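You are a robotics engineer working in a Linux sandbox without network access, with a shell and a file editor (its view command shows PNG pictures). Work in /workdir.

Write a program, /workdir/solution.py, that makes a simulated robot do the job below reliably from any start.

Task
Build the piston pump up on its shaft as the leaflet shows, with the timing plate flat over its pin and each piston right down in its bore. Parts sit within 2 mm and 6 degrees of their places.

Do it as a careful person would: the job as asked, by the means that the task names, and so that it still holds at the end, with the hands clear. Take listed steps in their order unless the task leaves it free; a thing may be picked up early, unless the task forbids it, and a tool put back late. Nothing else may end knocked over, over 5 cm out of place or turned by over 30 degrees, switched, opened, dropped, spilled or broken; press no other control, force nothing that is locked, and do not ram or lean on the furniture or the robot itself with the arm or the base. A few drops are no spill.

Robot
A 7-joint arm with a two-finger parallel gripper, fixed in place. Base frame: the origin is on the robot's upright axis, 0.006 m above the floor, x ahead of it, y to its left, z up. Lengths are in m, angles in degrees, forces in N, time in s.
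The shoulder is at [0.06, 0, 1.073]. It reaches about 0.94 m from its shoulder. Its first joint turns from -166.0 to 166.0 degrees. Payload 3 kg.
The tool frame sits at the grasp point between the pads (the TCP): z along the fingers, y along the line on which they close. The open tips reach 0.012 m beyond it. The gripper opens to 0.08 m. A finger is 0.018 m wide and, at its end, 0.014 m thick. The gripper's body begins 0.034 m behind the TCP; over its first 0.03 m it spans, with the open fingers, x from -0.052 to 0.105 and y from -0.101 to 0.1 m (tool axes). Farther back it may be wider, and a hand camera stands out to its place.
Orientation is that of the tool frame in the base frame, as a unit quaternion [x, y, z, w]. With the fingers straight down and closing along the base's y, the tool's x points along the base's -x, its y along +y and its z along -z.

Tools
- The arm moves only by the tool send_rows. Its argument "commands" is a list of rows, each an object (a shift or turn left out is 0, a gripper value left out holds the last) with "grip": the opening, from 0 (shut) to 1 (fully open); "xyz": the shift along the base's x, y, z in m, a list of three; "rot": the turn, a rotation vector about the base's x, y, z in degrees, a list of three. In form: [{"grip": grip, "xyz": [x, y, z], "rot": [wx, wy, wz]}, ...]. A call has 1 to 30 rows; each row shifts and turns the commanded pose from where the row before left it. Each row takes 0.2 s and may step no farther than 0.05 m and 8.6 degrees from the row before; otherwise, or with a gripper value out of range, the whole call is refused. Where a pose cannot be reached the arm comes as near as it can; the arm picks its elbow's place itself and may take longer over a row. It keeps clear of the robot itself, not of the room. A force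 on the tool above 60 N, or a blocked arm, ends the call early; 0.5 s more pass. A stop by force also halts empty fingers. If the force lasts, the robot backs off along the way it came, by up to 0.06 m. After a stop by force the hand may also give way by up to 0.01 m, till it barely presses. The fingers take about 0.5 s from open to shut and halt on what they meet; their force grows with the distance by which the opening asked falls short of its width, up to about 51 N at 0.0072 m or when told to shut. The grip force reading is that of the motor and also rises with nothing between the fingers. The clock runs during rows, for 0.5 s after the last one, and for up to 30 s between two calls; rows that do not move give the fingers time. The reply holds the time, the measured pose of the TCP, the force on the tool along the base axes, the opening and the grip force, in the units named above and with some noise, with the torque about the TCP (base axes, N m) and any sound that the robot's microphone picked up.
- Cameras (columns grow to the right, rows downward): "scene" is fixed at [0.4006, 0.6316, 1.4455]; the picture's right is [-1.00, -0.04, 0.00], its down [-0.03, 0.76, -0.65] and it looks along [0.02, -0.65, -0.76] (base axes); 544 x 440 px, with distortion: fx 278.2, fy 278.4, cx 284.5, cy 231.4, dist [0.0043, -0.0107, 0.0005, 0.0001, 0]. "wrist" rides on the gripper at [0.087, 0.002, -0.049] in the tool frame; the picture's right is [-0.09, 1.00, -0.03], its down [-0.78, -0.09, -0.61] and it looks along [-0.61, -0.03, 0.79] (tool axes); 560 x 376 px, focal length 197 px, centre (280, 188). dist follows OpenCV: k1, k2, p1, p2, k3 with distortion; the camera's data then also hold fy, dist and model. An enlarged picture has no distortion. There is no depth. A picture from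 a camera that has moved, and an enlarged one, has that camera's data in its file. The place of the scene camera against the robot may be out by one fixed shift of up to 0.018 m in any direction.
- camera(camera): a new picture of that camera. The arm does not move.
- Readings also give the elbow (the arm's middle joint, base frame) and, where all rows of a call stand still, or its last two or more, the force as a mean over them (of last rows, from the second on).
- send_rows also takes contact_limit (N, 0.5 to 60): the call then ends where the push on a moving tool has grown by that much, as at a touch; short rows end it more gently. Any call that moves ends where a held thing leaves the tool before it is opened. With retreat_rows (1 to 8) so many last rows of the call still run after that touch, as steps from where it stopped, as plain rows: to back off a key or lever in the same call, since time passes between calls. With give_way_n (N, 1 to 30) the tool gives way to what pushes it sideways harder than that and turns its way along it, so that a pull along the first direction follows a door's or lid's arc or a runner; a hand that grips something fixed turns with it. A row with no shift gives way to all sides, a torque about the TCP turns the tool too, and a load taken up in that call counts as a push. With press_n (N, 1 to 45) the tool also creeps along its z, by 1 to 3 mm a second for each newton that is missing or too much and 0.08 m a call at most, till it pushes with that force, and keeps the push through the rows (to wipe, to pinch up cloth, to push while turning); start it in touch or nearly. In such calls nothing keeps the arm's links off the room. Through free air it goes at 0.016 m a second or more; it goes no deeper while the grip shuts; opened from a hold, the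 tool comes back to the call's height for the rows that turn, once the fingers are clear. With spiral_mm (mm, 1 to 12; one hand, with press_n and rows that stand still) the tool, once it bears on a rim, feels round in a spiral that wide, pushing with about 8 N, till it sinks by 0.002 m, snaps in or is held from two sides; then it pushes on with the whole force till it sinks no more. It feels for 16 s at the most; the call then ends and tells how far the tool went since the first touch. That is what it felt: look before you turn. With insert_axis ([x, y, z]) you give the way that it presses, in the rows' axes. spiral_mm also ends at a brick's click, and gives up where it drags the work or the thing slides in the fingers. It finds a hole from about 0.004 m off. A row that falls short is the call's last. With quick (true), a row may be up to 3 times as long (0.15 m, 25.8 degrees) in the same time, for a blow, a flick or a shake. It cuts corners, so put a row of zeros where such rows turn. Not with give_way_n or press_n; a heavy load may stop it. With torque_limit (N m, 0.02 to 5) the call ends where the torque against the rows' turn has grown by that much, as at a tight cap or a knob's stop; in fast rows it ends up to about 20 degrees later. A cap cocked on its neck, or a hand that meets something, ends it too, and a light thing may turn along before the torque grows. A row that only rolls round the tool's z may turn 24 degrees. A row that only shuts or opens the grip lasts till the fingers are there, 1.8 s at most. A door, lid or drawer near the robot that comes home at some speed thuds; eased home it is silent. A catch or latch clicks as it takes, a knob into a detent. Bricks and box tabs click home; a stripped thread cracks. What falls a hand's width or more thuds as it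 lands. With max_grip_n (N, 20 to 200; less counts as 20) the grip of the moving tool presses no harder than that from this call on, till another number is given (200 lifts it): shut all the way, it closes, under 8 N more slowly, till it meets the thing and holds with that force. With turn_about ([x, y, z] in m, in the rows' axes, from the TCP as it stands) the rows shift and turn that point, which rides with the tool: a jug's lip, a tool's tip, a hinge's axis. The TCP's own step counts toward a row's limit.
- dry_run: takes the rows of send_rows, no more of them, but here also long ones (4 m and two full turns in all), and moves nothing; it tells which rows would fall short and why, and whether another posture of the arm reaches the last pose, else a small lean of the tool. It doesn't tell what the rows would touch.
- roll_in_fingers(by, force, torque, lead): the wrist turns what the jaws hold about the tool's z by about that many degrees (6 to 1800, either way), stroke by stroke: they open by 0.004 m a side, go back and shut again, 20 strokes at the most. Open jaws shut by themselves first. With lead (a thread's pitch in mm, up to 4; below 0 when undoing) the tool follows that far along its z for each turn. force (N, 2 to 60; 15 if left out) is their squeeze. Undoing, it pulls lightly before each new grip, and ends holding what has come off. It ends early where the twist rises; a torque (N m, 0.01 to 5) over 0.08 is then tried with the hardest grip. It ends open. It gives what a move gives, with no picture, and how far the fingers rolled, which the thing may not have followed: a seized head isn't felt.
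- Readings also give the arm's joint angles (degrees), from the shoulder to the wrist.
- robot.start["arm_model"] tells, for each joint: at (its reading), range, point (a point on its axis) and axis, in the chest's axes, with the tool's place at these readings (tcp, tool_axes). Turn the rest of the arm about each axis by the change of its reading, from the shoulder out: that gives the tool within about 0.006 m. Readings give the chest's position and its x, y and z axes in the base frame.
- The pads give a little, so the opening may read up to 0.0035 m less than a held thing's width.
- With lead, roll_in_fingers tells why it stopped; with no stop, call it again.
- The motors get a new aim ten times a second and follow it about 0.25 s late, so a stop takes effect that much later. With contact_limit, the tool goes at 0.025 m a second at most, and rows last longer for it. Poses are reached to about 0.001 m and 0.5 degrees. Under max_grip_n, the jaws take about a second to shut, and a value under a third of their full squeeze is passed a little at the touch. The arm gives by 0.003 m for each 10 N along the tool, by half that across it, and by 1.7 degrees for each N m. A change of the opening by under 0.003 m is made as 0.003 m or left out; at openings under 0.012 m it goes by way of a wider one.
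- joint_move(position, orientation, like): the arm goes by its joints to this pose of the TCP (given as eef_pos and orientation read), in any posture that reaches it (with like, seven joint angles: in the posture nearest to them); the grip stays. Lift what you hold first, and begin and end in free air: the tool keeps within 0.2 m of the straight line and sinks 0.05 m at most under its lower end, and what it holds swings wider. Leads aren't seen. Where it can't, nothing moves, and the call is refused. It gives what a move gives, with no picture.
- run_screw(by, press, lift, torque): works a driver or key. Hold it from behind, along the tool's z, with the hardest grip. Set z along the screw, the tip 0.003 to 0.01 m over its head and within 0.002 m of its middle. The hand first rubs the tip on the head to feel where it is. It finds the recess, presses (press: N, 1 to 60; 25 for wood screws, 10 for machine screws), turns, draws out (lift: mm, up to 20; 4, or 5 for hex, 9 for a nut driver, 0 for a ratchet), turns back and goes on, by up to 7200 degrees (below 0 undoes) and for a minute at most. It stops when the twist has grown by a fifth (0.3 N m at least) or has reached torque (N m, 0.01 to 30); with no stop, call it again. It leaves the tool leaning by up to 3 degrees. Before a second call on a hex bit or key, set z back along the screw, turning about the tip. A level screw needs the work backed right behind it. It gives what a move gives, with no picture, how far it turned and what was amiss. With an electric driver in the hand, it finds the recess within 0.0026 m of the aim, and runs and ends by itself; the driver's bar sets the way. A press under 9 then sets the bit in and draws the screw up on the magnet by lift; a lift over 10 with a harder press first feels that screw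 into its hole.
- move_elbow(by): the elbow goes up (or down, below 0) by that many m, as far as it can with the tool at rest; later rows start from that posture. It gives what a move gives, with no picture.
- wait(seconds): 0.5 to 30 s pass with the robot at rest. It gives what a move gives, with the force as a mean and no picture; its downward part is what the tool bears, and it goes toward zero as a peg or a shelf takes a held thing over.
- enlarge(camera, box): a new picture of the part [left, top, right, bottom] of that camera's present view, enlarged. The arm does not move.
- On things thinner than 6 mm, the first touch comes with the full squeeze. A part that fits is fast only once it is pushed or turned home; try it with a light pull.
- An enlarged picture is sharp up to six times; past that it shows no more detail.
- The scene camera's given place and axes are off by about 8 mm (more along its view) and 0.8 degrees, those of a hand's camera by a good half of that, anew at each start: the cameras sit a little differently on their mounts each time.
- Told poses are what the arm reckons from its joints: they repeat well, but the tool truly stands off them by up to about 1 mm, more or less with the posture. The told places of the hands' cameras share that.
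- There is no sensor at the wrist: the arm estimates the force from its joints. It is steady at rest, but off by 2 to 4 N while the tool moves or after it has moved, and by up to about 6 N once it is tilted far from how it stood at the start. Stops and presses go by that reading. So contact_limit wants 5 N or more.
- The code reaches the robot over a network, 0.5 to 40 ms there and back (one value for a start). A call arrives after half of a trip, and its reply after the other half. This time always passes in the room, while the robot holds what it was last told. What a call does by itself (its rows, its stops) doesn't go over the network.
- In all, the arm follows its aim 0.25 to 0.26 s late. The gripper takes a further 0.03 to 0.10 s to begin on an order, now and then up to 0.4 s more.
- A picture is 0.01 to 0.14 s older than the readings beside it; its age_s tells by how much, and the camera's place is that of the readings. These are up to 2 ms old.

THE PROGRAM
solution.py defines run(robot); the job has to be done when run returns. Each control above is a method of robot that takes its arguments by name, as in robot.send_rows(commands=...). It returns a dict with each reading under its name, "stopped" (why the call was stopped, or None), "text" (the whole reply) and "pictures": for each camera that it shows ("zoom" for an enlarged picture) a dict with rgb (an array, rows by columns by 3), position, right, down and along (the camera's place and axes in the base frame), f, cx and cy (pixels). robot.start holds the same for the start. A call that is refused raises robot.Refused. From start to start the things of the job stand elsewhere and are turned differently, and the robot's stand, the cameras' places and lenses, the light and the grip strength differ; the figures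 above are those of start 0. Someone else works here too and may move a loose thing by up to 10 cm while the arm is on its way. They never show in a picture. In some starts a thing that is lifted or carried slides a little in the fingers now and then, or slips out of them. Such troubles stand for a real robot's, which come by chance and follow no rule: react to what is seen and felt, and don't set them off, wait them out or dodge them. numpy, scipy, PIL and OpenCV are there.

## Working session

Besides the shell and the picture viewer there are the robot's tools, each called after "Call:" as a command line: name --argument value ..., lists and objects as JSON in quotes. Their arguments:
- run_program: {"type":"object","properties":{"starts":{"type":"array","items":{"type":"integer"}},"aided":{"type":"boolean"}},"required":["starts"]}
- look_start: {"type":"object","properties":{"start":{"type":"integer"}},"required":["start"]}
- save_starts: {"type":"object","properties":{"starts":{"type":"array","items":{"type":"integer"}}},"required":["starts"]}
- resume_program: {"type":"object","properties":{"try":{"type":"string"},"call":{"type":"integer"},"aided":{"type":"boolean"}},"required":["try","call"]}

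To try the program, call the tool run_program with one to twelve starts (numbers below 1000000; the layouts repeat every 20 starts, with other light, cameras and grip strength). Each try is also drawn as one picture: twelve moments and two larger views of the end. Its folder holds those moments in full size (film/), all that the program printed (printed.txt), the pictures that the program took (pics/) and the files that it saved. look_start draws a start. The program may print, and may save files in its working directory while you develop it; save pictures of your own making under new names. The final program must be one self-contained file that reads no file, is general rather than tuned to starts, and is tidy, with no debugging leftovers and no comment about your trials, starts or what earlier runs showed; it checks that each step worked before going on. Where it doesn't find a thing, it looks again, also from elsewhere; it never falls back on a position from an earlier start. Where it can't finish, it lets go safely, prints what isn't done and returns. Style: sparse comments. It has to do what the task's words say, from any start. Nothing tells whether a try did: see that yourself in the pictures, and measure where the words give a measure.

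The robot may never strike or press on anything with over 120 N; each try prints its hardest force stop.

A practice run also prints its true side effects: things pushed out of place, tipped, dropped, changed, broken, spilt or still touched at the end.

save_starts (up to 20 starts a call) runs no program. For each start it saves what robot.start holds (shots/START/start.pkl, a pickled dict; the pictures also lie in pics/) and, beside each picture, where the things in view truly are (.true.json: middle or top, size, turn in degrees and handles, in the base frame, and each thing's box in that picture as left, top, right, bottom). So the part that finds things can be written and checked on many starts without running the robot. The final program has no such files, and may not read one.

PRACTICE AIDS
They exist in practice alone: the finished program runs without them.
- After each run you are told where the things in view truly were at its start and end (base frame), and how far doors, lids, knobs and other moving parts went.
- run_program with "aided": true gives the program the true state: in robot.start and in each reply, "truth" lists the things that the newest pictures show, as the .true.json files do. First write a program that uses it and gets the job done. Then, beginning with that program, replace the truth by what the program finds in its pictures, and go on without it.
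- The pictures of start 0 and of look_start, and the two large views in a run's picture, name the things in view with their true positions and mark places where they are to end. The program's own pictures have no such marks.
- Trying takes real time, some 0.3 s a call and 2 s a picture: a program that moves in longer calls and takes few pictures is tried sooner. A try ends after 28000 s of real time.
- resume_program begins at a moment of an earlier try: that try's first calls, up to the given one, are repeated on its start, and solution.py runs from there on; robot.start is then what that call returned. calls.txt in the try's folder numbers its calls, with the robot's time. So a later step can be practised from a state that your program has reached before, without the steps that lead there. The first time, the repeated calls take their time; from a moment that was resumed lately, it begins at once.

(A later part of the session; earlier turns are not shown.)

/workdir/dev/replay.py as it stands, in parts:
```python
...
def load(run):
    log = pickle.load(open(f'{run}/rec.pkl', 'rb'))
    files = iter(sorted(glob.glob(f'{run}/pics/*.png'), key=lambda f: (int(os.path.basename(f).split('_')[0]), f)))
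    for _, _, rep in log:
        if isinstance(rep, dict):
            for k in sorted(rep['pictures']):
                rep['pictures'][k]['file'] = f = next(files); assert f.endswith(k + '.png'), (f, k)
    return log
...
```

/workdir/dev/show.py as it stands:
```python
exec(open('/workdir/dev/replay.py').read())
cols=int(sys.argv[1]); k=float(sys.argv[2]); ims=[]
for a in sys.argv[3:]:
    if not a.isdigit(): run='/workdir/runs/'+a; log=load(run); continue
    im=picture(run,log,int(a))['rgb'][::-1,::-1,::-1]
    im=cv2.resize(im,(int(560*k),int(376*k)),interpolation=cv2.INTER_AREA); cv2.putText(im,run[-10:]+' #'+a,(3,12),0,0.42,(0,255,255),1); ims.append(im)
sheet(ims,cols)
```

```bash
cd /workdir && grep -n "push\|inspect\|FITTED\|press\|feel" runs/034_start90/trace.txt | cut -c1-190 | head -90; ls runs/034_start90
```

```text
4:#47   feel6 ok [-0.05  0.1   0.05] [2.6, 1.3, 1.8]
5:#50   feel22 ok [-0.05 -0.3  -0.34] [2.5, -0.7, -1.0]
8:#57   feel13 ok [ 0.14 -0.1  -0.37] [1.6, 0.4, 0.8]
10:#61   inspect timi [ 0.18 -0.27 -1.02 -0.06 -0.45 -0.14] sup 0.82
11:#61 FITTED 1
13:#68   feel6 ok [-0.44  0.03  0.42] [2.3, 0.7, 2.8]
14:#71   feel22 ok [-0.44 -0.27  0.61] [1.7, -0.1, -4.1]
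17:#78   feel13 ok [ 0.25 -0.45 -0.31] [1.6, -0.2, -2.7]
19:#82   inspect barr [ 0.18 -0.14 -0.25  0.15 -0.19 -0.13] sup 0.73
20:#82 FITTED 2
22:#89   feel6 ok [ 0.11 -0.17 -0.23] [1.9, -0.3, 2.6]
23:#92   feel22 ok [-0.09  0.03  0.54] [1.7, 1.8, 0.2]
26:#98   feel13 ok [0.13 0.39 0.11] [0.8, 0.7, 2.7]
28:#103   inspect guid [ 0.2   0.02 -0.09  0.41 -0.44 -4.36] sup 0.64
29:#103 FITTED 3
31:#110   feel6 ok [-0.15  0.42 -0.07] [2.1, 0.8, 1.1]
32:#113   feel22 ok [-0.05  0.12  0.55] [3.1, 1.0, 0.6]
35:#119   feel13 ok [ 0.12 -0.14  0.22] [1.7, -0.6, 0.6]
37:#123   inspect reta [-0.03 -0.05 -0.14 -0.05 -0.09 -0.27] sup 0.69
38:#123 FITTED 4
40:#130   feel6 ok [-0.25 -0.11  0.05] [0.3, 1.8, 1.4]
41:#133   feel22 ok [-0.25 -0.31 -0.04] [1.0, 0.3, -0.2]
44:#139   feel13 TOUCH [ 0.88  0.17 26.67] [0.1, 1.2, 2.2]
45:#147   push -1.29 (0, 26) 18
47:#153   feel6 TOUCH [ 0.16 -0.35 24.92] [0.6, -0.9, 1.8]
48:#182   push 0.52 (4, 52) 51
49:#184   inspect pist [ 1.01  0.06  0.05  0.03 -0.16  3.15] sup 0.73
50:#184 FITTED 5
52:#191   feel6 ok [-0.31  0.48 -0.3 ] [1.4, 0.7, 1.9]
53:#194   feel22 ok [-0.61  0.28 -0.3 ] [1.5, 0.9, -0.8]
56:#200   feel13 TOUCH [ 0.59  0.43 25.32] [0.5, 0.2, 2.6]
57:#207   push -0.93 (0, 26) 16
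59:#213   feel6 TOUCH [-0.27 -0.22 25.26] [1.0, 1.2, 3.9]
60:#241   push 0.16 (4, 52) 45
61:#243   inspect pist [ 0.54 -0.56 -0.03  0.06 -0.18  0.03] sup 0.82
62:#243 FITTED 6
64:#250   feel6 ok [ 0.34 -0.23  0.16] [1.8, 1.0, 2.6]
65:#253   feel22 ok [-0.16 -0.03  0.46] [0.7, 0.1, 0.1]
68:#259   feel13 TOUCH [ 0.72 -0.32 35.98] [2.0, 1.8, 3.6]
69:#267   push -0.17 (0, 26) 17
71:#273   feel6 TOUCH [ 0.86 -0.53 25.98] [0.5, 0.0, 2.8]
72:#304   push -0.32 (4, 52) 53
73:#306   inspect pist [-0.27 -0.08 -0.65 -0.5  -0.42 -0.06] sup 0.81
74:#306 FITTED 7
76:#313   feel6 ok [ 0.33  0.15 -0.16] [1.3, 0.8, 3.5]
77:#316   feel22 ok [0.03 0.15 0.28] [1.1, 1.5, -0.9]
80:#322   feel13 TOUCH [ 0.58  0.9  25.82] [1.5, 0.2, 4.2]
81:#334   push -0.09 (0, 26) 17
83:#340   feel6 TOUCH [ 0.19  0.31 26.34] [1.0, -0.2, 3.3]
84:#370   push 0.44 (4, 52) 50
85:#372   inspect pist [ 0.31  0.92 -0.4   0.06 -0.47 -0.4 ] sup 0.76
86:#372 FITTED 8
88:#380   feel6 ok [-0.14 -0.1   0.26] [1.7, 1.0, 3.4]
89:#383   feel22 ok [-0.14  0.2   0.01] [1.0, 0.4, -0.4]
92:#389   feel13 TOUCH [ 0.79  0.59 17.45] [2.1, -0.5, 3.1]
93:#394   push 1.29 (0, 26) 14
95:#401   feel6 TOUCH [-0.09  0.11 27.52] [-0.1, 1.0, 2.6]
96:#427   push 0.52 (4, 52) 41
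97:#429   inspect pist [ 1.02  0.26 -0.52  0.65  1.54 -0.17] sup 0.82
98:#429 FITTED 9
100:#437   feel6 ok [-0.01 -0.08  0.28] [0.8, 1.6, 2.3]
101:#440   feel22 ok [-0.51  0.32 -0.29] [1.2, 0.9, 0.7]
104:#446   feel13 TOUCH [ 0.4   0.7  14.06] [2.0, 0.4, 2.4]
105:#451   push 1.4 (0, 26) 17
107:#457   feel6 TOUCH [ 0.05  0.12 27.86] [0.8, 0.2, 4.3]
108:#486   push 1.36 (4, 52) 49
109:#488   inspect pist [ 1.25  0.56  1.55 -0.79  0.38 -2.98] sup 0.81
110:#488 FITTED 10
112:#497   feel6 ok [0.1  0.37 0.53] [1.8, 0.0, 3.9]
113:#500   feel22 ok [-0.1  -0.53 -0.27] [1.8, 0.9, 1.4]
116:#506   feel13 TOUCH [ 1.02  0.24 25.88] [1.6, 2.1, 3.7]
117:#517   push -0.35 (0, 26) 17
119:#523   feel6 TOUCH [ 0.15  0.26 25.78] [0.8, 1.2, 3.6]
120:#551   push 0.68 (4, 52) 51
121:#553   inspect pist [ 0.22 -0.92  0.14  1.01  0.34  0.17] sup 0.75
122:#553 FITTED 11
124:#560   feel6 ok [ 0.35 -0.54 -0.32] [-0.1, 0.5, 2.2]
125:#563   feel22 ok [-0.35 -0.04 -0.55] [1.3, 0.1, -0.4]
128:#569   feel13 ok [ 0.15 -0.33  0.39] [1.0, 0.3, 1.8]
130:#573   inspect thru [ 0.37  0.16 -0.65 -1.43  1.38 -0.  ] sup 0.65
131:#573 FITTED 12
calls.txt
film
film.png
pics
printed.txt
rec.pkl
solution.py
trace.txt
```

```bash
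cd /workdir && cat src/c_robot.py; cat dev/rec.py; cat dev/trace.py
```

```text
# ---------------------------------------------------------------- arm and camera

SHOULDER = np.array([60, 0, 1073.0])
FINGERS_DOWN = turn("y", 180)
STILL = [{"xyz": [0, 0, 0]}] * 2


class Trouble(Exception):
    """A step did not work out."""


def hand_pose(place, yaw, tilt=0.0, roll=0.0):
    """The camera looks toward `yaw`; a positive tilt raises the camera's side of the hand."""
    return shift(*place) @ turn("ZXY", [yaw, roll, tilt]) @ FINGERS_DOWN


def hand_values(pose):
    """Place, yaw, tilt and roll, with the yaw unwound to suit the last joint's range."""
    yaw, roll, tilt = Rotation.from_matrix((pose @ FINGERS_DOWN)[:3, :3]).as_euler("ZXY", degrees=True)
    middle = bearing(pose[:3, 3] - SHOULDER) + 45
    return np.r_[pose[:3, 3], middle + wrap(yaw - middle), tilt, roll]


def strain(pose):
    """Roughly how near a pose takes the arm to its limits; over 100 is out of reach."""
    wrist = apply(pose, [0, 0, -207]) - SHOULDER
    outward = wrist - pose[:3, 2] * (wrist @ pose[:3, 2])
    stretch = norm(wrist - 88 * outward / norm(outward))
    wound = abs(hand_values(pose)[3] - bearing(pose[:3, 3] - SHOULDER) - 45)
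    return (max(0, stretch - 670) / 3.6) ** 2 + (max(0, wound - 120) / 3.6) ** 2 + wound / 100


class Arm:
    def __init__(self, robot):
        self.robot, self.reading = robot, robot.start
        self.aim, self.readings = self.pose, 1

    @property
    def pose(self):
        return frame(Rotation.from_quat(self.reading["orientation"]).as_matrix(),
                     1000 * np.array(self.reading["eef_pos"]))

    @property
    def opening(self):
        return 1000 * self.reading["grip_width"]

    def route(self, goals, step, swing):
        poses = [self.aim]
        for goal in goals:
            a, b = hand_values(poses[-1]), hand_values(goal)
            count = int(max(norm((b - a)[:3]) / step, norm((b - a)[3:]) / swing)) + 1
            poses += [hand_pose(v[:3], *v[3:]) for v in np.linspace(a, b, count + 1)[1:]]
        return poses

    @staticmethod
    def rows(poses):
        """The arm counts shifts in tenths of a millimetre: rounding the places keeps the sum true."""
        return [{"xyz": ((b[:3, 3].round(1) - a[:3, 3].round(1)) / 1000).tolist(), "rot": between(a, b)[3:].tolist()}
                for a, b in zip(poses, poses[1:])]

    def reaches(self, *goals):
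        try:
            return "would fall short" not in self.robot.dry_run(commands=self.rows(self.route(goals, 250, 45)))
        except self.robot.Refused:
            return False

    def send(self, rows, **limits):
        """Returns whether a contact limit ended the rows."""
        self.reading = self.robot.send_rows(commands=rows, **limits)
        stopped = self.reading["stopped"]
        if stopped and "changed by as much" not in stopped:
            self.aim, self.readings = self.pose, 1
            raise Trouble(stopped)
        return bool(stopped)

    def go(self, *goals, step=40.0, opening=None):
        """Moves through the goals in free air."""
        poses = self.route(goals, step, 7.5)
        rows = self.rows(poses + [poses[-1]] * 2)
        if opening is not None:
            rows[0]["grip"] = float(min(opening / 80, 1))
        for first in range(0, len(rows), 30):
            self.send(rows[first:first + 30])
        miss = between(poses[-1], self.pose)
        if norm(miss[:3]) > 5 or norm(miss[3:]) > 2:
            self.aim, self.readings = self.pose, 1
            raise Trouble("the arm fell short of its goal")
        # The commanded pose isn't told: it is the mean of what the arm settles at.
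        self.readings += 1
        self.aim = nudged(poses[-1], miss / min(self.readings, 12))

    def feel(self, goal, force, step=1.6):
        """Moves slowly to the goal. Returns False where a contact of that force (N) ended the move."""
        poses = self.route([goal], step, 7.5)
        for first in range(0, len(poses) - 1, 30):
            leg = poses[first:first + 31]
            if self.send(self.rows(leg), contact_limit=force):
                way = between(leg[0], leg[-1])
                share = (self.pose - leg[0])[:3, 3] @ way[:3] / max(way[:3] @ way[:3], 1e-6)
                self.aim = nudged(leg[0], np.clip(share, 0, 1) * way)
                return False
            self.aim = leg[-1]
        return True

    def step(self, goal):
        self.send(self.rows([self.aim, goal]))
        self.aim = goal

    def lower(self, goal):
        """Comes down gently. The force is an estimate: a touch counts once it stops the hand twice."""
        for _ in range(4):
            height = self.pose[2, 3]
            arrived = self.feel(goal, 6, step=2)
            self.relax()
            if arrived or height - self.pose[2, 3] < 1:
                return

    def relax(self):
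        """Takes the push off whatever the hand rests on."""
        sunk = self.pose[2, 3] - self.aim[2, 3]
        if sunk > 1.3:
            self.step(raised(self.aim, min(sunk - 0.5, 40)))

    def push(self, level, beyond, most):
        """Bears down with the `most` force (N), till it is `beyond` a level or meets a solid stop near it.

        The arm bends aside under the load, so each step steers it back into line.
        """
        rest, line, sliding = np.array(self.reading["wrist_force"]), self.pose, 0.0
        for _ in range(40):
            force, height = self.reading["wrist_force"] - rest, self.pose[2, 3] - level
            if (sunk := line[2, 3] - self.pose[2, 3]) > 0.6:
                line, sliding = raised(line, -sunk), force[2]
            if force[2] > most or height < -beyond or (height < 1.5 and force[2] > sliding + 8):
                break
            line = shift(*0.1 * (force - np.clip(force, -4, 4))[:2], 0) @ line
            steer = 0.8 * between(self.pose, line)
            self.step(nudged(self.aim, np.r_[steer[:2] + 0.1 * force[:2], -2, steer[3:]]))
        lowest = self.pose
        self.go(lowest, step=8)
        return lowest[2, 3] - level

    def grip(self, opening):
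        self.send([{"grip": float(min(opening / 80, 1))}] + STILL)


class Eye:
    def __init__(self, robot, arm):
        self.robot, self.arm = robot, arm
        self.lens = robot.camera(camera="wrist")["pictures"]["wrist"]
        self.fix = np.eye(4)
        self.mount, self.readings = inv(arm.pose) @ camera_pose(self.lens), 1

    def tool_pose(self, shot):
        return shot.told @ inv(self.mount)

    def shot(self, picture):
        shot = Shot(picture, self.fix)
        self.readings += 1
        self.mount = nudged(self.mount, between(self.mount, inv(self.arm.pose) @ shot.told) / self.readings)
        return shot

    def wide(self):
        return self.shot(self.robot.camera(camera="wrist")["pictures"]["wrist"])

    def zoom(self, points, margin):
        """The most enlarged picture that shows the points with a margin round them."""
        around = np.reshape(points, (-1, 1, 3)) + margin * np.vstack([np.eye(3), -np.eye(3)])
        seen = apply(inv(self.arm.pose @ self.mount @ self.fix), around.reshape(-1, 3))
        size = np.array(self.lens["rgb"].shape[1::-1])
        pixels = [self.lens["cx"], self.lens["cy"]] + self.lens["f"] * seen[:, :2] / np.maximum(seen[:, 2:], 1)
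        low, high = np.clip(pixels.min(0), 0, size), np.clip(pixels.max(0), 0, size)
        half = size / 2 * max(((high - low) / size).max(), 1 / 6)
        middle = np.clip((low + high) / 2, half, size - half)
        box = np.r_[middle - half, middle + half].tolist()
        return self.shot(self.robot.enlarge(camera="wrist", box=box)["pictures"]["zoom"])

    def close_up(self, body, margin):
        return self.zoom(body.corners(), margin)




# ---- development recorder
import pickle as _pk, time as _tm, traceback as _tb
class _Rec:
    def __init__(s, robot):
        s._r = robot; s.start = robot.start; s.Refused = robot.Refused; s.log = [('start', {}, s._slim(robot.start))]
    def _slim(s, rep):
        rep = dict(rep); rep['pictures'] = {k: {a: b for a, b in p.items() if a != 'rgb'} for k, p in rep.get('pictures', {}).items()}
        return rep
    def __getattr__(s, name):
        def call(**kw):
            try: rep = getattr(s._r, name)(**kw)
            except s._r.Refused as e:
                s.log.append((name, kw, str(e))); raise
            s.log.append((name, kw, s._slim(rep))); return rep
        return call
_run = run
def run(robot):
    r = _Rec(robot)
    try: _run(r)
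    finally: _pk.dump(r.log, open('rec.pkl', 'wb'))


# ---- development trace
np.set_printoptions(precision=2, suppress=True, linewidth=200)
_out = open('trace.txt', 'w')
def _say(*a): print(*a, file=_out, flush=True)
def _trace(cls, name, before, after):
    fn = getattr(cls, name)
    def w(self, *a, **k):
        b = before(self, *a) if before else None
        r = fn(self, *a, **k)
        after(self, b, r, *a)
        return r
    setattr(cls, name, w)
def _n(arm):
    r = arm.robot
    return '#%d' % (r.__dict__['i'] if 'i' in r.__dict__ else len(r.log) - 1)
def _nm(x): return 'guid' if x.shape is GUIDE.shape else PARTS[x.shape].name[:4]
def _bd(x): return '%s(%d,%d,%d l%d %.2f)' % (_nm(x), *x.place, lean(x.pose), x.support)
_ti = Trouble.__init__
def _ti2(self, *a): _ti(self, *a); _say(_n(_job[0].arm), 'TROUBLE', *a, hand_values(_job[0].arm.pose).round(0))
Trouble.__init__ = _ti2
_job = []
_trace(Job, '__init__', None, lambda s, b, r, *a: _job.insert(0, s))
_trace(Bench, 'calibrate', None, lambda s, b, r: _say('block', s.block.place, round(bearing(s.block.pose[:, 0]), 2), round(s.scale, 4), between(np.eye(4), s.eye.fix)))
_trace(Bench, 'survey', None, lambda s, b, r, *a: _say(_n(s.arm), 'survey', ' '.join('%s %.2f' % (_nm(x), x.support) for x in s.loose)))
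_trace(Bench, 'scan', None, lambda s, b, r, *a: len(a) > 2 and a[2] and _say(_n(s.arm), 'scan', ' '.join(_bd(x) for x in s.known(a[2]))))
_trace(Job, 'approach', None, lambda s, b, r, *a: _say(_n(s.arm), 'APPROACH', _bd(r[0]), hand_values(r[1].pose).round(0), round(r[1].opening), r[1].direct))
_trace(Job, 'look_in_hand', lambda s, *a: s.held, lambda s, b, r, *a: _say(_n(s.arm), '  in hand', _nm(b), between(b.pose, s.held.pose), 'sup %.2f' % (s.held.support * r), 'w %.1f' % s.arm.opening))
_trace(Job, 'inspect', None, lambda s, b, r, g: _say(_n(s.arm), '  inspect', _nm(r), between(g[0].pose, r.pose), 'sup %.2f' % r.support))
_trace(Bench, 'follow', lambda s, *a: s.block, lambda s, b, r, *a: _say(_n(s.arm), '  follow', between(b.pose, s.block.pose)[[0, 1, 5]], 'sup %.2f' % (1 if s.block is not b else 0), *([(s.fitted[s.holed()].place - s.block.place)[:2], '%.1f' % wrap(bearing(s.fitted[s.holed()].pose[:, 0]) - bearing(s.block.pose[:, 0]), SEVENTH), 'sup %.2f' % s.fitted[s.holed()].support] if s.holed() else [])))
_trace(Arm, 'feel', None, lambda s, b, r, goal, f: _say(_n(s), '  feel%d' % f, 'ok' if r else 'TOUCH', between(goal, s.pose)[:3], s.reading['wrist_force']))
_trace(Arm, 'push', None, lambda s, b, r, level, *a: _say(_n(s), '  push', round(r, 2), a, '%.0f' % max(l[2]['wrist_force'][2] for l in s.robot.log[-3:] if isinstance(l[2], dict) and 'wrist_force' in l[2])))
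_trace(Arm, 'send', None, lambda s, b, r, *a: [_say(_n(s), '  ', l) for l in s.reading['text'].split('\n') if 'heard' in l])
_trace(Job, 'put_down', lambda s: _say(_n(s.arm), 'PUT DOWN'), lambda *a: 0)
_trace(Job, 'settle', None, lambda s, b, r, *a: _say(_n(s.arm), 'FITTED', len(s.bench.fitted)))
```

```bash
cd /workdir && sed -n 452,492p runs/034_start90/calls.txt | cut -c1-220; cat runs/034_start90/printed.txt | cut -c1-300 | head -40
```

```text
452 539.3 s enlarge
453 540.7 s send_rows
454 542.2 s send_rows
455 543.5 s send_rows
456 544.9 s send_rows
457 546.5 s send_rows
458 547.2 s send_rows
459 548.0 s send_rows
460 548.7 s send_rows
461 549.4 s send_rows
462 550.1 s send_rows
463 550.9 s send_rows
464 551.6 s send_rows
465 552.3 s send_rows
466 553.0 s send_rows
467 553.8 s send_rows
468 554.5 s send_rows
469 555.2 s send_rows
470 555.9 s send_rows
471 556.6 s send_rows
472 557.4 s send_rows
473 558.1 s send_rows
474 558.9 s send_rows
475 559.6 s send_rows
476 560.4 s send_rows
477 561.1 s send_rows
478 561.8 s send_rows
479 562.5 s send_rows
480 563.3 s send_rows
481 564.0 s send_rows
482 564.7 s send_rows
483 565.4 s send_rows
484 566.2 s send_rows
485 566.9 s send_rows
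486 568.6 s send_rows
487 570.5 s send_rows
488 570.6 s enlarge
489 574.1 s send_rows
490 574.2 s enlarge
491 575.5 s dry_run
492 575.6 s dry_run
```

```bash
cd /workdir && cat > dev/pushlog.py <<'E'
import pickle,sys,numpy as np
np.set_printoptions(precision=1,suppress=True,linewidth=200)
log=pickle.load(open(sys.argv[1]+'/rec.pkl','rb'))
for rng in sys.argv[2:]:
    a,b=map(int,rng.split('-'))
    for i in range(a,b+1):
        n,kw,r=log[i]
        if n!='send_rows': continue
        c=np.sum([x.get('xyz',[0,0,0]) for x in kw['commands']],0)*1000
        print(i,c,np.array(r['eef_pos'])*1000,np.array(r['wrist_force']),np.array(r['moment']).round(2).tolist())
    print()
E
python3 dev/pushlog.py runs/034_start90 457-487 175-182 235-241 297-304 363-370 421-427 544-551
```

```text
457 [  0.   0. -42.] [753.3 241.9 889.5] [0.8 0.2 4.3] [-0.09, 0.11, -0.05]
458 [ 0.  0. -2.] [753.4 241.9 889.4] [ 0.2 -0.1  7.4] [-0.1, 0.15, -0.05]
459 [-0.1 -0.1 -2. ] [753.8 242.  889.4] [-0.1 -0.2 10.2] [-0.11, 0.17, -0.04]
460 [-0.5 -0.1 -2. ] [753.8 242.  889.4] [ 0.4  0.3 13.1] [-0.16, 0.18, -0.05]
461 [-0.4  0.  -2. ] [753.2 241.6 889.3] [ 0.3  1.6 15.4] [-0.24, 0.22, -0.08]
462 [ 0.   0.3 -2. ] [754.2 242.2 888.9] [ 0.8  0.1 15.7] [-0.18, 0.1, 0.04]
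463 [-0.7 -0.2 -2. ] [752.8 242.3 887.2] [ 0.8 -1.2 17.2] [-0.11, 0.11, 0.05]
464 [ 0.4 -0.5 -2. ] [753.2 242.  886.2] [-0.4 -1.3 19.5] [0.0, 0.1, 0.01]
465 [-0.1 -0.2 -2. ] [753.3 242.  885.8] [-1.3 -1.3 21.7] [-0.02, 0.09, 0.0]
466 [-0.2 -0.2 -2. ] [753.5 242.  885.7] [-2.2 -1.5 24. ] [-0.05, 0.12, -0.01]
467 [-0.4 -0.3 -2. ] [753.5 242.2 885.7] [-0.4  0.6 26.8] [-0.05, 0.12, -0.03]
468 [-0.3 -0.2 -2. ] [753.7 242.  885.7] [-1.5  1.4 29.6] [-0.04, 0.17, -0.03]
469 [-0.6  0.1 -2. ] [753.5 241.7 885.7] [-0.4 -0.5 32.5] [-0.07, 0.22, -0.07]
470 [-0.2  0.  -2. ] [753.7 242.1 885.4] [-2.1 -0.2 34.8] [0.04, 0.19, -0.01]
471 [-0.6 -0.2 -2. ] [753.3 241.5 883. ] [-1.   1.2 34.7] [-0.24, 0.3, 0.01]
472 [-0.2  0.5 -2. ] [752.8 242.3 881.9] [-3.2 -1.8 38.9] [-0.02, 0.16, -0.07]
473 [ 0.  -0.6 -2. ] [753.2 242.1 881.7] [-2.9 -2.  38.7] [-0.03, 0.21, -0.09]
474 [-0.3 -0.3 -2. ] [752.1 241.9 877.8] [ 0.   1.  37.2] [-0.14, 0.28, -0.11]
475 [ 0.9  0.  -2. ] [753.3 242.1 877.5] [-3.3  0.3 39.3] [-0.14, 0.46, -0.16]
476 [-0.5 -0.1 -2. ] [752.6 241.9 874. ] [-1.3  0.9 38. ] [-0.21, 0.37, -0.1]
477 [ 0.4  0.1 -2. ] [752.9 241.6 873.8] [-4.2  1.  41. ] [-0.22, 0.36, -0.08]
478 [-0.3  0.3 -2. ] [752.8 241.6 870.4] [-2.7 -0.3 37.1] [-0.08, 0.4, -0.06]
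479 [ 0.   0.2 -2. ] [753.  241.9 869.3] [-2.9 -0.7 39.1] [0.0, 0.57, -0.1]
480 [-0.2 -0.1 -2. ] [753.2 241.9 868. ] [-4.  -1.  40.5] [-0.02, 0.39, -0.08]
481 [-0.6 -0.1 -2. ] [752.6 241.7 864.7] [-2.1  2.4 37. ] [-0.3, 0.31, -0.13]
482 [ 0.1  0.3 -2. ] [752.7 241.8 863.5] [-5.4  0.  39.1] [-0.18, 0.08, -0.12]
483 [-0.4  0.1 -2. ] [752.7 241.9 863. ] [-2.7 -0.2 41.1] [-0.19, 0.14, -0.08]
484 [-0.2  0.  -2. ] [752.7 241.8 863. ] [-4.1 -0.4 45.2] [-0.33, 0.19, -0.12]
485 [-0.4  0.  -2. ] [752.8 241.8 863. ] [-5.7 -1.  49. ] [-0.29, 0.25, -0.11]
486 [ 5.   1.3 29.5] [752.7 241.9 863.1] [1.8 0.7 3.1] [-0.07, 0.15, -0.12]
487 [ 0.4  0.  40.6] [753.2 241.6 903.5] [2.3 0.1 1.8] [-0.12, 0.16, -0.03]

175 [-0.1 -0.2 -2. ] [736.7 242.9 866.3] [-1.1 -2.1 40.4] [-0.17, 0.25, 0.01]
176 [ 0.  -0.2 -2. ] [736.9 242.8 864.8] [-2.   0.4 40.3] [-0.27, 0.18, -0.03]
177 [-0.2  0.1 -2. ] [736.8 242.8 863.2] [-1.7 -0.8 41.2] [-0.24, 0.23, 0.07]
178 [-0.2  0.1 -2. ] [736.7 243.  861.5] [-2.3 -1.7 42.2] [-0.15, 0.14, -0.02]
179 [-0.1 -0.3 -2. ] [736.7 242.9 861.5] [-4.6 -0.2 43.8] [-0.13, 0.17, -0.03]
180 [-0.5  0.  -2. ] [736.8 242.9 861.5] [-2.8 -2.6 49.3] [-0.07, 0.32, -0.03]
181 [-0.3 -0.2 -2. ] [736.8 242.9 861.5] [-3.2 -2.9 51. ] [-0.04, 0.33, -0.02]
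182 [ 5.6  2.2 31.6] [736.6 243.2 861.8] [0.  1.5 1.7] [-0.03, -0.08, -0.04]

235 [ 0.1  0.  -2. ] [748.  276.6 864. ] [-0.9 -0.2 33.6] [-0.01, -0.07, -0.11]
236 [ 0.2  0.  -2. ] [747.9 276.6 862. ] [-3.   0.  34.9] [-0.25, -0.05, -0.1]
237 [ 0.  0. -2.] [747.9 276.5 861.5] [-2.1  0.8 36.3] [-0.26, -0.1, -0.11]
238 [ 0.   0.2 -2. ] [748.3 276.7 861.4] [-5.6 -2.7 40. ] [-0.22, 0.04, -0.09]
239 [-0.7 -0.3 -2. ] [748.3 276.7 861.4] [-4.2 -2.  42.6] [-0.24, 0.01, -0.09]
240 [-0.8 -0.2 -2. ] [748.2 276.7 861.4] [-2.5 -1.1 45.2] [-0.21, 0.01, -0.11]
241 [ 5.5  2.  28.9] [748.  276.4 861.6] [1.  0.5 3.2] [-0.17, 0.05, -0.1]

297 [ 0.1  0.1 -2. ] [764.9 252.2 865. ] [ 0.6  1.3 39. ] [-0.18, 0.09, -0.01]
298 [-0.4  0.2 -2. ] [764.8 252.4 863.9] [ 2.3  0.1 39.6] [-0.23, 0.23, 0.01]
299 [-0.2  0.  -2. ] [765.1 252.6 861.8] [ 2.3 -3.  41.4] [-0.06, 0.2, -0.07]
300 [-0.4 -0.6 -2. ] [765.1 252.4 861. ] [ 4.2 -0.3 43.6] [-0.08, 0.39, -0.12]
301 [-0.1 -0.1 -2. ] [765.1 252.4 861. ] [ 2.7 -0.7 46.7] [-0.06, 0.41, -0.13]
302 [-0.4 -0.1 -2. ] [765.2 252.4 861. ] [ 1.8 -2.5 49.8] [-0.09, 0.42, -0.09]
303 [-0.5 -0.4 -2. ] [765.1 252.4 861. ] [ 3.  -0.4 52.7] [-0.06, 0.45, -0.1]
304 [ 7.9  2.2 33.7] [764.9 252.4 861.2] [2.3 0.2 4.7] [-0.09, 0.23, -0.21]

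363 [ 0.   0.3 -2. ] [762.2 268.4 868.3] [ 0.5 -4.4 41.5] [-0.07, 0.16, -0.05]
364 [ 0.  -0.2 -2. ] [761.9 268.5 865.7] [ 1.4 -0.9 41. ] [-0.2, 0.06, 0.01]
365 [ 0.3  0.1 -2. ] [762.3 268.3 863.8] [-1.9 -1.8 41.9] [-0.2, 0.08, -0.01]
366 [-0.4  0.1 -2. ] [762.1 268.4 861.9] [ 1.9 -2.6 41.1] [-0.22, 0.09, 0.01]
367 [ 0.2  0.  -2. ] [762.3 268.6 861.7] [-1.8 -4.9 44.2] [-0.11, 0.21, 0.05]
368 [-0.4 -0.4 -2. ] [762.2 268.3 861.7] [-1.9 -2.6 45.6] [-0.19, 0.22, 0.08]
369 [-0.3  0.  -2. ] [762.2 268.4 861.6] [-1.8 -4.3 49.5] [-0.15, 0.29, 0.06]
370 [ 6.4  0.5 32.1] [762.  268.3 861.8] [0.7 1.8 2.2] [-0.21, 0.13, -0.06]

421 [-0.2  0.1 -2. ] [733.  272.3 867.7] [-3.   0.  31.1] [-0.18, 0.44, -0.05]
422 [ 0.5 -0.3 -2. ] [733.  272.3 866.4] [-3.5  1.1 33.5] [-0.29, 0.46, -0.04]
423 [ 0.5 -0.1 -2. ] [733.1 272.4 866.2] [-7.7 -1.4 38. ] [-0.19, 0.48, 0.02]
424 [-0.4 -0.5 -2. ] [733.2 271.9 862. ] [-5.4  0.1 33.2] [-0.2, 0.41, -0.06]
425 [-0.3  0.1 -2. ] [733.1 272.  861.9] [-5.4 -0.9 37.9] [-0.17, 0.35, -0.1]
426 [-0.3 -0.2 -2. ] [733.2 272.  861.9] [-7.4 -1.9 41.4] [-0.17, 0.32, -0.14]
427 [ 2.   2.7 23. ] [733.  271.9 862. ] [0.6 0.9 2.1] [-0.32, 0.03, -0.1]

544 [-0.4 -0.4 -2. ] [729.5 258.  869.6] [-5.8  2.2 41.2] [0.06, 0.29, -0.07]
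545 [-0.4 -0.1 -2. ] [729.2 258.  868.1] [-4.1  4.6 41.4] [-0.11, 0.35, -0.03]
546 [-0.2  0.2 -2. ] [728.9 258.1 865.3] [-5.1  4.1 39.7] [-0.18, 0.12, -0.03]
547 [-0.1  0.  -2. ] [728.7 257.6 863.2] [-5.1  4.3 40.7] [0.01, 0.16, -0.13]
548 [-0.2  0.5 -2. ] [728.8 257.7 863.1] [-4.4  2.1 43.7] [-0.05, 0.17, -0.14]
549 [-0.2  0.2 -2. ] [728.8 257.7 863.1] [-5.9  1.9 47.2] [-0.11, 0.15, -0.14]
550 [-0.6  0.1 -2. ] [728.9 257.8 863. ] [-7.6 -0.9 50.8] [-0.1, 0.08, -0.16]
551 [ 4.3  3.4 28.9] [728.8 257.6 863.2] [0.4 0.  4.2] [-0.09, 0.01, -0.17]
```

```bash
cd /workdir && cat > solution.py <<'E'
import numpy as np, json
def run(robot):
    def show(tag, r):
        print(tag, np.round(np.array(r['eef_pos'])*1000,1), r['wrist_force'], r['stopped'])
    def truth(r):
        for t in r.get('truth', []):
            s=json.dumps(t)
            if any(k in s for k in ('piston','retainer','barrel','guide','timing')): print('   ', s[:200])
    r=robot.start; show('start', r)
    r=robot.camera(camera='wrist'); truth(r)
    r=robot.send_rows(commands=[{'xyz':[-0.0003,0,-0.004]}]*10); show('down', r)
    x0=np.array(r['eef_pos'])
    tot=np.zeros(3)
    for i in range(24):
        d=0.8*(x0-np.array(r['eef_pos']))+1e-4*np.array(r['wrist_force']); d[2]=-0.002
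        tot+=d
        r=robot.send_rows(commands=[{'xyz':d.tolist()}]); show(i, r)
        if r['wrist_force'][2]>55 or r['stopped']: break
    r=robot.send_rows(commands=[{'xyz':(-tot/5).tolist()}]*5+[{'xyz':[0,0,0.01]}]*4+[{'xyz':[0,0,0]}]*2); show('up', r)
    r=robot.camera(camera='wrist'); truth(r)
E
```

```text
(no output)
```

Call:
resume_program --try "034_start90" --call 488 --aided true

```text
start 90: the program ran to its end; ended at 588 s after 21 calls; force stops 0; side effects: none; picture: runs/035_start90/film.png
truly, at the start (base frame, m): timing plate middle [0.641, 0.372, 0.755], turned -17.0 degrees; piston barrel middle [0.598, 0.195, 0.763], turned -113.0 degrees; retainer guide middle [0.431, 0.451, 0.751], turned 52.0 degrees; retainer plate middle [0.59, 0.452, 0.754], turned -46.0 degrees; thrust plate middle [0.852, -0.062, 0.756], turned -57.0 degrees; slipper piston middle [0.794, 0.142, 0.77], turned -57.0 degrees; slipper piston middle [0.818, 0.106, 0.77], turned -57.0 degrees; slipper piston middle [0.842, 0.069, 0.77], turned -57.0 degrees; slipper piston middle [0.899, 0.013, 0.77], turned -132.0 degrees; slipper piston middle [0.675, 0.051, 0.77], turned -48.0 degrees; slipper piston middle [0.75, 0.019, 0.77], turned -63.0 degrees; slipper piston middle [0.807, -0.003, 0.77], turned -176.0 degrees
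truly, at the end (base frame, m): timing plate middle [0.748, 0.259, 0.787], turned -57.0 degrees; piston barrel middle [0.747, 0.259, 0.809], turned -109.0 degrees; retainer guide middle [0.747, 0.259, 0.834], turned 25.0 degrees; retainer plate middle [0.747, 0.259, 0.837], turned -58.0 degrees; thrust plate middle [0.853, -0.062, 0.756], turned -57.0 degrees; slipper piston middle [0.762, 0.269, 0.824], turned -102.0 degrees; slipper piston middle [0.735, 0.272, 0.823], turned -35.0 degrees; slipper piston middle [0.754, 0.243, 0.825], turned -87.0 degrees; slipper piston middle [0.899, 0.013, 0.77], turned -132.0 degrees; slipper piston middle [0.738, 0.244, 0.825], turned -42.0 degrees; slipper piston middle [0.749, 0.277, 0.824], turned -30.0 degrees; slipper piston middle [0.764, 0.254, 0.823], turned 128.0 degrees; port block middle [0.747, 0.259, 0.803], turned -57.0 degrees; piston pump board middle [0.676, 0.214, 0.75], turned -57.0 degrees; leaflet middle [0.906, 0.378, 0.869], turned -62.0 degrees
12.6] None
3 [750.3 242.2 863.3] [-2.5, -1.4, 16.3] None
4 [750.3 242.2 863.3] [-1.8, 0.3, 18.9] None
5 [750.3 242.2 863.3] [-2.2, -1.1, 21.9] None
6 [750.3 242.1 863.3] [-1.3, 0.8, 24.7] None
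7 [750.4 242.1 863.3] [-1.9, -0.9, 28.4] None
8 [750.3 242.1 863.3] [-0.2, -0.2, 30.8] None
9 [750.4 242.1 863.3] [-1.5, -0.6, 33.9] None
10 [750.4 242.1 863.3] [-3.0, -1.2, 37.0] None
11 [750.4 242.1 863.3] [-1.5, -0.5, 40.2] None
12 [750.4 242.1 863.3] [-2.5, -0.8, 43.5] None
13 [750.4 242.  863.3] [-1.3, -0.3, 46.5] None
14 [750.4 242.  863.3] [-2.7, -0.7, 49.7] None
15 [750.3 241.8 863. ] [-1.4, -0.2, 52.2] None
16 [750.3 241.8 863. ] [-2.3, -2.1, 55.7] None
up [749.7 242.3 903.4] [1.6, 1.1, 0.0] None
    {"name": "timing plate", "centre": [0.748, 0.259, 0.787], "size": [0.054, 0.054, 0.006], "yaw": -57.0, "tilt": 0, "foot_top_z": [0.784, 0.79]}
    {"name": "piston barrel", "centre": [0.747, 0.259, 0.809], "size": [0.053, 0.053, 0.038], "yaw": -109.0, "tilt": 0, "foot_top_z": [0.79, 0.828]}
    {"name": "retainer guide", "centre": [0.747, 0.259, 0.834], "size": [0.021, 0.021, 0.013], "yaw": 25.0, "tilt": 0, "foot_top_z": [0.828, 0.841]}
    {"name": "retainer plate", "centre": [0.747, 0.259, 0.837], "size": [0.054, 0.054, 0.004], "yaw": -58.0, "tilt": 0, "foot_top_z": [0.835, 0.839]}
    {"name": "slipper piston", "centre": [0.762, 0.269, 0.824], "size": [0.015, 0.015, 0.052], "yaw": -102.0, "tilt": 0, "foot_top_z": [0.798, 0.849]}
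    {"name": "slipper piston", "centre": [0.735, 0.272, 0.823], "size": [0.015, 0.015, 0.052], "yaw": -35.0, "tilt": 1, "foot_top_z": [0.797, 0.85]}
    {"name": "slipper piston", "centre": [0.754, 0.243, 0.825], "size": [0.015, 0.015, 0.052], "yaw": -87.0, "tilt": 1, "foot_top_z": [0.799, 0.851]}
    {"name": "slipper piston", "centre": [0.899, 0.013, 0.77], "size": [0.015, 0.015, 0.052], "yaw": -132.0, "tilt": 0, "foot_top_z": [0.744, 0.796]}
    {"name": "slipper piston", "centre": [0.738, 0.244, 0.825], "size": [0.015, 0.015, 0.052], "yaw": -42.0, "tilt": 1, "foot_top_z": [0.798, 0.851]}
    {"name": "slipper piston", "centre": [0.749, 0.277, 0.824], "size": [0.015, 0.015, 0.052], "yaw": -30.0, "tilt": 1, "foot_top_z": [0.797, 0.85]}
    {"name": "slipper piston", "centre": [0.764, 0.254, 0.823], "size": [0.015, 0.015, 0.052], "yaw": 128.0, "tilt": 0, "foot_top_z": [0.797, 0.849]}
    {"name": "piston pump board", "centre": [0.676, 0.214, 0.75], "size": [0.759, 0.304, 0.027], "yaw": -57.0, "tilt": 0, "foot_top_z": [0.737, 0.763]}
```

```bash
cd /workdir && head -20 runs/035_start90/printed.txt | cut -c1-200; ls runs/035_start90/pics; sed -n 1,344p src/a_geometry.py | grep -n "PISTON\|RETAINER\|BARREL\|GUIDE\|THRUST\|BORES" 
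```

```text
start [753.4 241.7 903.7] [2.4, 0.1, 1.6] None
    {"name": "timing plate", "centre": [0.747, 0.259, 0.787], "size": [0.054, 0.054, 0.006], "yaw": -57.0, "tilt": 0, "foot_top_z": [0.784, 0.79]}
    {"name": "piston barrel", "centre": [0.747, 0.259, 0.809], "size": [0.053, 0.053, 0.038], "yaw": -109.0, "tilt": 0, "foot_top_z": [0.79, 0.828]}
    {"name": "retainer guide", "centre": [0.747, 0.26, 0.834], "size": [0.021, 0.021, 0.013], "yaw": 25.0, "tilt": 0, "foot_top_z": [0.828, 0.841]}
    {"name": "retainer plate", "centre": [0.747, 0.259, 0.837], "size": [0.054, 0.054, 0.004], "yaw": -58.0, "tilt": 0, "foot_top_z": [0.835, 0.839]}
    {"name": "slipper piston", "centre": [0.762, 0.269, 0.824], "size": [0.015, 0.015, 0.052], "yaw": -103.0, "tilt": 0, "foot_top_z": [0.798, 0.849]}
    {"name": "slipper piston", "centre": [0.735, 0.272, 0.823], "size": [0.015, 0.015, 0.052], "yaw": -35.0, "tilt": 1, "foot_top_z": [0.797, 0.85]}
    {"name": "slipper piston", "centre": [0.753, 0.243, 0.825], "size": [0.015, 0.015, 0.052], "yaw": -88.0, "tilt": 1, "foot_top_z": [0.799, 0.851]}
    {"name": "slipper piston", "centre": [0.899, 0.013, 0.77], "size": [0.015, 0.015, 0.052], "yaw": -132.0, "tilt": 0, "foot_top_z": [0.744, 0.796]}
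    {"name": "slipper piston", "centre": [0.738, 0.244, 0.825], "size": [0.015, 0.015, 0.052], "yaw": -42.0, "tilt": 1, "foot_top_z": [0.799, 0.851]}
    {"name": "slipper piston", "centre": [0.749, 0.277, 0.824], "size": [0.015, 0.015, 0.052], "yaw": -30.0, "tilt": 1, "foot_top_z": [0.797, 0.85]}
    {"name": "slipper piston", "centre": [0.764, 0.254, 0.823], "size": [0.015, 0.015, 0.052], "yaw": 127.0, "tilt": 0, "foot_top_z": [0.797, 0.849]}
    {"name": "piston pump board", "centre": [0.676, 0.214, 0.75], "size": [0.759, 0.304, 0.027], "yaw": -57.0, "tilt": 0, "foot_top_z": [0.737, 0.763]}
down [750.1 242.  863.8] [2.4, 1.2, 3.2] None
0 [750.1 242.2 863.4] [1.9, 0.3, 5.5] None
1 [750.3 242.2 863.4] [-0.8, 0.8, 9.2] None
2 [750.3 242.2 863.4] [-2.0, 0.4, 12.6] None
3 [750.3 242.2 863.3] [-2.5, -1.4, 16.3] None
4 [750.3 242.2 863.3] [-1.8, 0.3, 18.9] None
5 [750.3 242.2 863.3] [-2.2, -1.1, 21.9] None
535_zoom.json
535_zoom.png
536_wrist.json
536_wrist.png
557_wrist.json
557_wrist.png
146:BORES = polar(19, 90 + SEVENTH * np.arange(7))
203:    for at in BORES:
227:    for at in BORES:
337:BARREL = Part("barrel", barrel_shape(), False, 56, 40, 46, SEVENTH, 10.5, SHAFT_TOP, 3, (0, 45, 20, -20))
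338:GUIDE = Part("retainer guide", guide_shape(), True, 22, 14, 60, 0, 12.4, SHAFT_TOP, 3, UPRIGHT_FIRST)
339:RETAINER = Part("retainer plate", retainer_shape(), False, 57, 4, 58, SEVENTH, 9, SHAFT_TOP, 2, UPRIGHT_FIRST)
340:PISTON = Part("piston", piston_shape(), True, 15.2, 55, 69, 0, 11.5, 69, 22, UPRIGHT_FIRST)
341:THRUST = Part("thrust plate", thrust_shape(), False, 57, 8, 77, 0, 12, SHAFT_TOP, 2, UPRIGHT_FIRST)
342:PARTS = {part.shape: part for part in (TIMING, BARREL, GUIDE, RETAINER, PISTON, THRUST)}
```

```bash
cd /workdir && python3 dev/show.py 3 0.9 runs/034_start90 184 243 306 372 429 488 553 573 2>&1 | tail -3
```

```text
                                                    ~~~~^^^^^
  File "<string>", line 6, in load
FileNotFoundError: [Errno 2] No such file or directory: '/workdir/runs/runs/034_start90/rec.pkl'
```

```bash
cd /workdir && python3 dev/show.py 3 0.8 034_start90 184 243 306 372 429 488 553 573 2>&1 | tail -3; python3 -c "
from PIL import Image; print(Image.open('/workdir/dev/m.png').size)"; sed -n 135,344p src/a_geometry.py
```

```text
(1344, 900)
                for xy in polar(r, bearing(eye) + np.array([off, -off])):
                    rows.append([[*xy, z, 0, 0, 1, *eye[:2], 0] for z in np.linspace(bottom, top, n)])
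        points, tangents, side = np.hsplit(np.vstack(rows), 3)
        view = (eye - points) / norm(eye - points, axis=1, keepdims=True)
        # Of a face that is turned away or seen edge-on, only the outer rim can show.
        away, outer = view[:, 2] * side[:, 2] < 0.2 * abs(side[:, 2]), np.cross(side, tangents)[:, 2] > 0
        side[away] *= np.outer(outer[away], [1, 1, 0])
        seen = (view * side).sum(1) > 0.15 * norm(side, axis=1)
        return points[seen], tangents[seen]


BORES = polar(19, 90 + SEVENTH * np.arange(7))
PIN = np.array([0, -23.2])
SHAFT_TOP = 81.0
JIG_TOP = -25.5
MAT_TOP = -42.5
MAT = Shape(solid(0, -90, MAT_TOP, (0, -88), (400, 160)), solid(0, -90, MAT_TOP - 8, half=(900, 900)))
LEAFLET_ROOM = Shape(*[solid(0, -90, z, (0, 205 + z / 2), (270, 100)) for z in range(-20, 240, 30)])


def disc_shape(r, chamfer, height):
    s = Shape(solid(r, -height, 0))
    s.rim(r, chamfer, n=56)
    s.ring(r, 0.3 - height, face=(1, 0), n=40)
    return s


def block_shape(close):
    """From afar the jig's outline tells how the block is turned; close by, its spline and pin."""
    s = Shape(solid(6, 39.6, SHAFT_TOP), solid(7.9, 0, 39.6), solid(34, -1, 0),
              solid(13, -27, -0.6, half=(29, 29)), solid(0, MAT_TOP, JIG_TOP, half=(75, 60)))
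    s.ring(33.95, 0, n=96)
    s.rim(6, 1.5, SHAFT_TOP)
    s.walls.append((5.98, 44, 78, 14))
    for at in itertools.product((-64, 64), (-49, 49)):
        s.polygon(6, 5.6, -24.6, 0, at, n=3)
    if close:
        s.ring(1.8, 3.75, PIN, (-1, 0.2), 20)
        s.ring(1.8, 0, PIN, (1, 0.2), 20)
        s.polygon(7, 8.24, 38.2, -90, face=(1, 0.7))
        s.polygon(7, 8.24, 0, -90, face=(1, 0))
        for u in polar(1, -90 + SEVENTH * np.arange(7)):
            s.line([*8.24 * u, 0], [*8.24 * u, 38], [*u, 0.1], 8)
    else:
        for (x, y, z), side in itertools.product(((74.1, 59.2, JIG_TOP), (40.6, 40.6, -0.6)), (-1, 1)):
            s.line([side * x, -0.8 * y, z], [side * x, 0.8 * y, z], [0, 0, 1], 20)
            s.line([-0.8 * x, side * y, z], [0.8 * x, side * y, z], [0, 0, 1], 20)
    return s


def timing_shape():
    s = disc_shape(28.55, 0.45, 6)
    s.hole(8.62, 0.9)
    s.hole(2.68, 0.9, at=PIN, n=24)
    for first, last in ((-51.7, 51.7), (128.3, 231.7)):
        s.hole(21.55, 0.9, span=(first, last), n=16)
        s.rim(16.45, 0.9, span=(first, last), n=12)
        s.hole(2.55, 0.9, at=polar(19, first), span=(first - 180, first), n=8)
        s.hole(2.55, 0.9, at=polar(19, last), span=(last, last + 180), n=8)
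    return s


def barrel_shape():
    s, bottom = disc_shape(28, 0.55, 40), Shape()
    s.walls.append((27.95, -37, -3, 14))
    for end in (s, bottom):
        end.polygon(7, 9.46, 0, -90)
        end.polygon(7, 8.55, -0.85, -90, face=(-1, 0.8))
    for at in BORES:
        s.hole(6.25, 0.72, at=at, n=20)
    bottom.ring(27.45, 0, n=56)
    s.underside(bottom, 40)
    return s


def guide_shape():
    s, bottom = Shape(solid(8.25, -6, 0), solid(11, -14, -6)), Shape()
    s.rim(8.25, 0.72)
    s.ring(6.34, -0.62, face=(-1, 0.8))
    s.rim(11, 0.42, -6, n=40)
    s.ring(8.25, -6, face=(1, 0))
    s.ring(11, -13.75, face=(1, 0), n=40)
    s.walls += [(11, -13, -7, 4), (8.25, -5, -1, 4)]
    bottom.ring(10.6, 0, n=40)
    bottom.hole(6.4, 1.15)
    s.underside(bottom, 14)
    return s


def retainer_shape():
    s = disc_shape(28.5, 0.42, 4)
    s.hole(8.45, 0.74)
    for at in BORES:
        s.hole(6.5, 0.69, at=at, n=20)
    return s


def piston_shape():
    s = Shape(solid(7.6, -10, 0), solid(6, -55, -10))
    s.rim(7.68, 0.5)
    s.ring(4.3, 0, n=16)
    s.ring(4.9, 0, n=16)
    s.ring(7.6, -9.8, face=(1, 0))
    s.ring(6, -53.4, face=(1, 0))
    s.walls += [(7.6, -9, -1, 6), (6, -52, -12, 24)]
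    return s


def thrust_shape():
    s = disc_shape(28.5, 0.72, 8)
    s.hole(6.38, 1.0)
    return s


def plain_shape(shape):
    """Only the outer rims and walls: it looks the same however it is spun."""
    s = Shape(*shape.solids)
    radii = norm(shape.edges[:, :2], axis=1)
    s.edges, s.walls = shape.edges[radii > radii.max() - 1], shape.walls
    return s


@functools.cache
def hand_shape(opening):
    fingers = [solid(0, bottom, top, (0, side * (opening / 2 + y)), half) for side in (-1, 1)
               for bottom, top, y, half in ((-7, 11.7, 7, (8.7, 7)), (-20, -7, 15, (9.5, 7)),
                                            (-35, -20, 17, (11, 10)))]
    return Shape(*fingers, solid(0, -45, -35, half=(17, 101)), solid(0, -105, -45, half=(22, 103)),
                 solid(0, -82, -39, (-40, 0), (12, 15)), solid(0, -78, -38, (85, 0), (21, 22)),
                 solid(0, -200, -95, (0, -22), (45, 68)))


@functools.cache
def hand_points(opening):
    points = []
    for x, y, a, b, _, bottom, top in hand_shape(opening).solids:
        step = 3 if top > -30 else 6 if top > -90 else 15
        ticks = [np.linspace(low, high, int((high - low) / step) + 2)
                 for low, high in ((x - a, x + a), (y - b, y + b), (bottom, top))]
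        grid = np.stack(np.meshgrid(*ticks), -1)
        skin = np.ones(grid.shape[:3], bool)
        skin[1:-1, 1:-1, 1:-1] = False
        points.append(grid[skin])
    return np.vstack(points)


class Body:
    """A shape at a pose; `support` is the share of its edges that a picture showed."""

    def __init__(self, shape, pose, scale=1.0, support=0.0):
        self.shape, self.pose, self.scale, self.support = shape, pose, scale, support

    @property
    def place(self):
        return self.pose[:3, 3]

    def at(self, pose, support=0.0):
        return Body(self.shape, pose, self.scale, support)

    def point(self, *local):
        return apply(self.pose, np.array(local) * self.scale)

    def local(self, points):
        return apply(inv(self.pose), points) / self.scale

    def distance(self, points):
        local = self.local(points)
        return self.scale * np.min([distance(s, local) for s in self.shape.solids], 0)

    def corners(self):
        return apply(self.pose, self.scale * self.shape.edges[:, :3])

    def hides(self, points, eye):
        start, eye = self.local(points), self.local(eye)
        rays = start + np.linspace(0.08, 0.9, 28)[:, None, None] ** 2 * (eye - start)
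        return np.any([(distance(s, eye) > 5) & (distance(s, start) > 0.4) & (distance(s, rays).min(0) < 0.3)
                       for s in self.shape.solids], 0)

    def outline(self, eye, others=()):
        """The edge samples that show from `eye`, as pairs of nearby points in the shape's frame."""
        points, tangents = self.shape.facing(self.local(eye))
        places = apply(self.pose, points * self.scale)
        hidden = self.hides(places, eye) if len(self.shape.solids) > 1 else np.zeros(len(points), bool)
        for body in others:
            hidden |= body.hides(places, eye) | (body.distance(places) < -0.6)
        return np.stack([points, points + 0.1 * tangents])[:, ~hidden]


class Part:
    """top: its top face over the port face once fitted. period: its symmetry, 0 if round.
    bite: how far the fingertips reach below its top. entry: the height at which it meets the pump.
    gap: how far over its seat it may be let go. tilts: of the hand, the preferred one first."""

    def __init__(self, name, shape, warm, width, height, top, period, bite, entry, gap, tilts):
        self.name, self.shape, self.warm, self.width, self.height, self.top = name, shape, warm, width, height, top
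        self.period, self.bite, self.entry, self.gap, self.tilts = period, bite, entry, gap, tilts


UPRIGHT_FIRST = (0, 15, -15, 30, -30, 45, -45)
BLOCK, BLOCK_FROM_AFAR = block_shape(True), block_shape(False)
# The shaft is longer than the fingers: for the timing plate it has to pass beside the palm.
TIMING = Part("timing plate", timing_shape(), True, 57, 6, 6, 360, 7.5, SHAFT_TOP, 3.5, (45, 40, 50, 0, 20, -20))
BARREL = Part("barrel", barrel_shape(), False, 56, 40, 46, SEVENTH, 10.5, SHAFT_TOP, 3, (0, 45, 20, -20))
GUIDE = Part("retainer guide", guide_shape(), True, 22, 14, 60, 0, 12.4, SHAFT_TOP, 3, UPRIGHT_FIRST)
RETAINER = Part("retainer plate", retainer_shape(), False, 57, 4, 58, SEVENTH, 9, SHAFT_TOP, 2, UPRIGHT_FIRST)
PISTON = Part("piston", piston_shape(), True, 15.2, 55, 69, 0, 11.5, 69, 22, UPRIGHT_FIRST)
THRUST = Part("thrust plate", thrust_shape(), False, 57, 8, 77, 0, 12, SHAFT_TOP, 2, UPRIGHT_FIRST)
PARTS = {part.shape: part for part in (TIMING, BARREL, GUIDE, RETAINER, PISTON, THRUST)}
```

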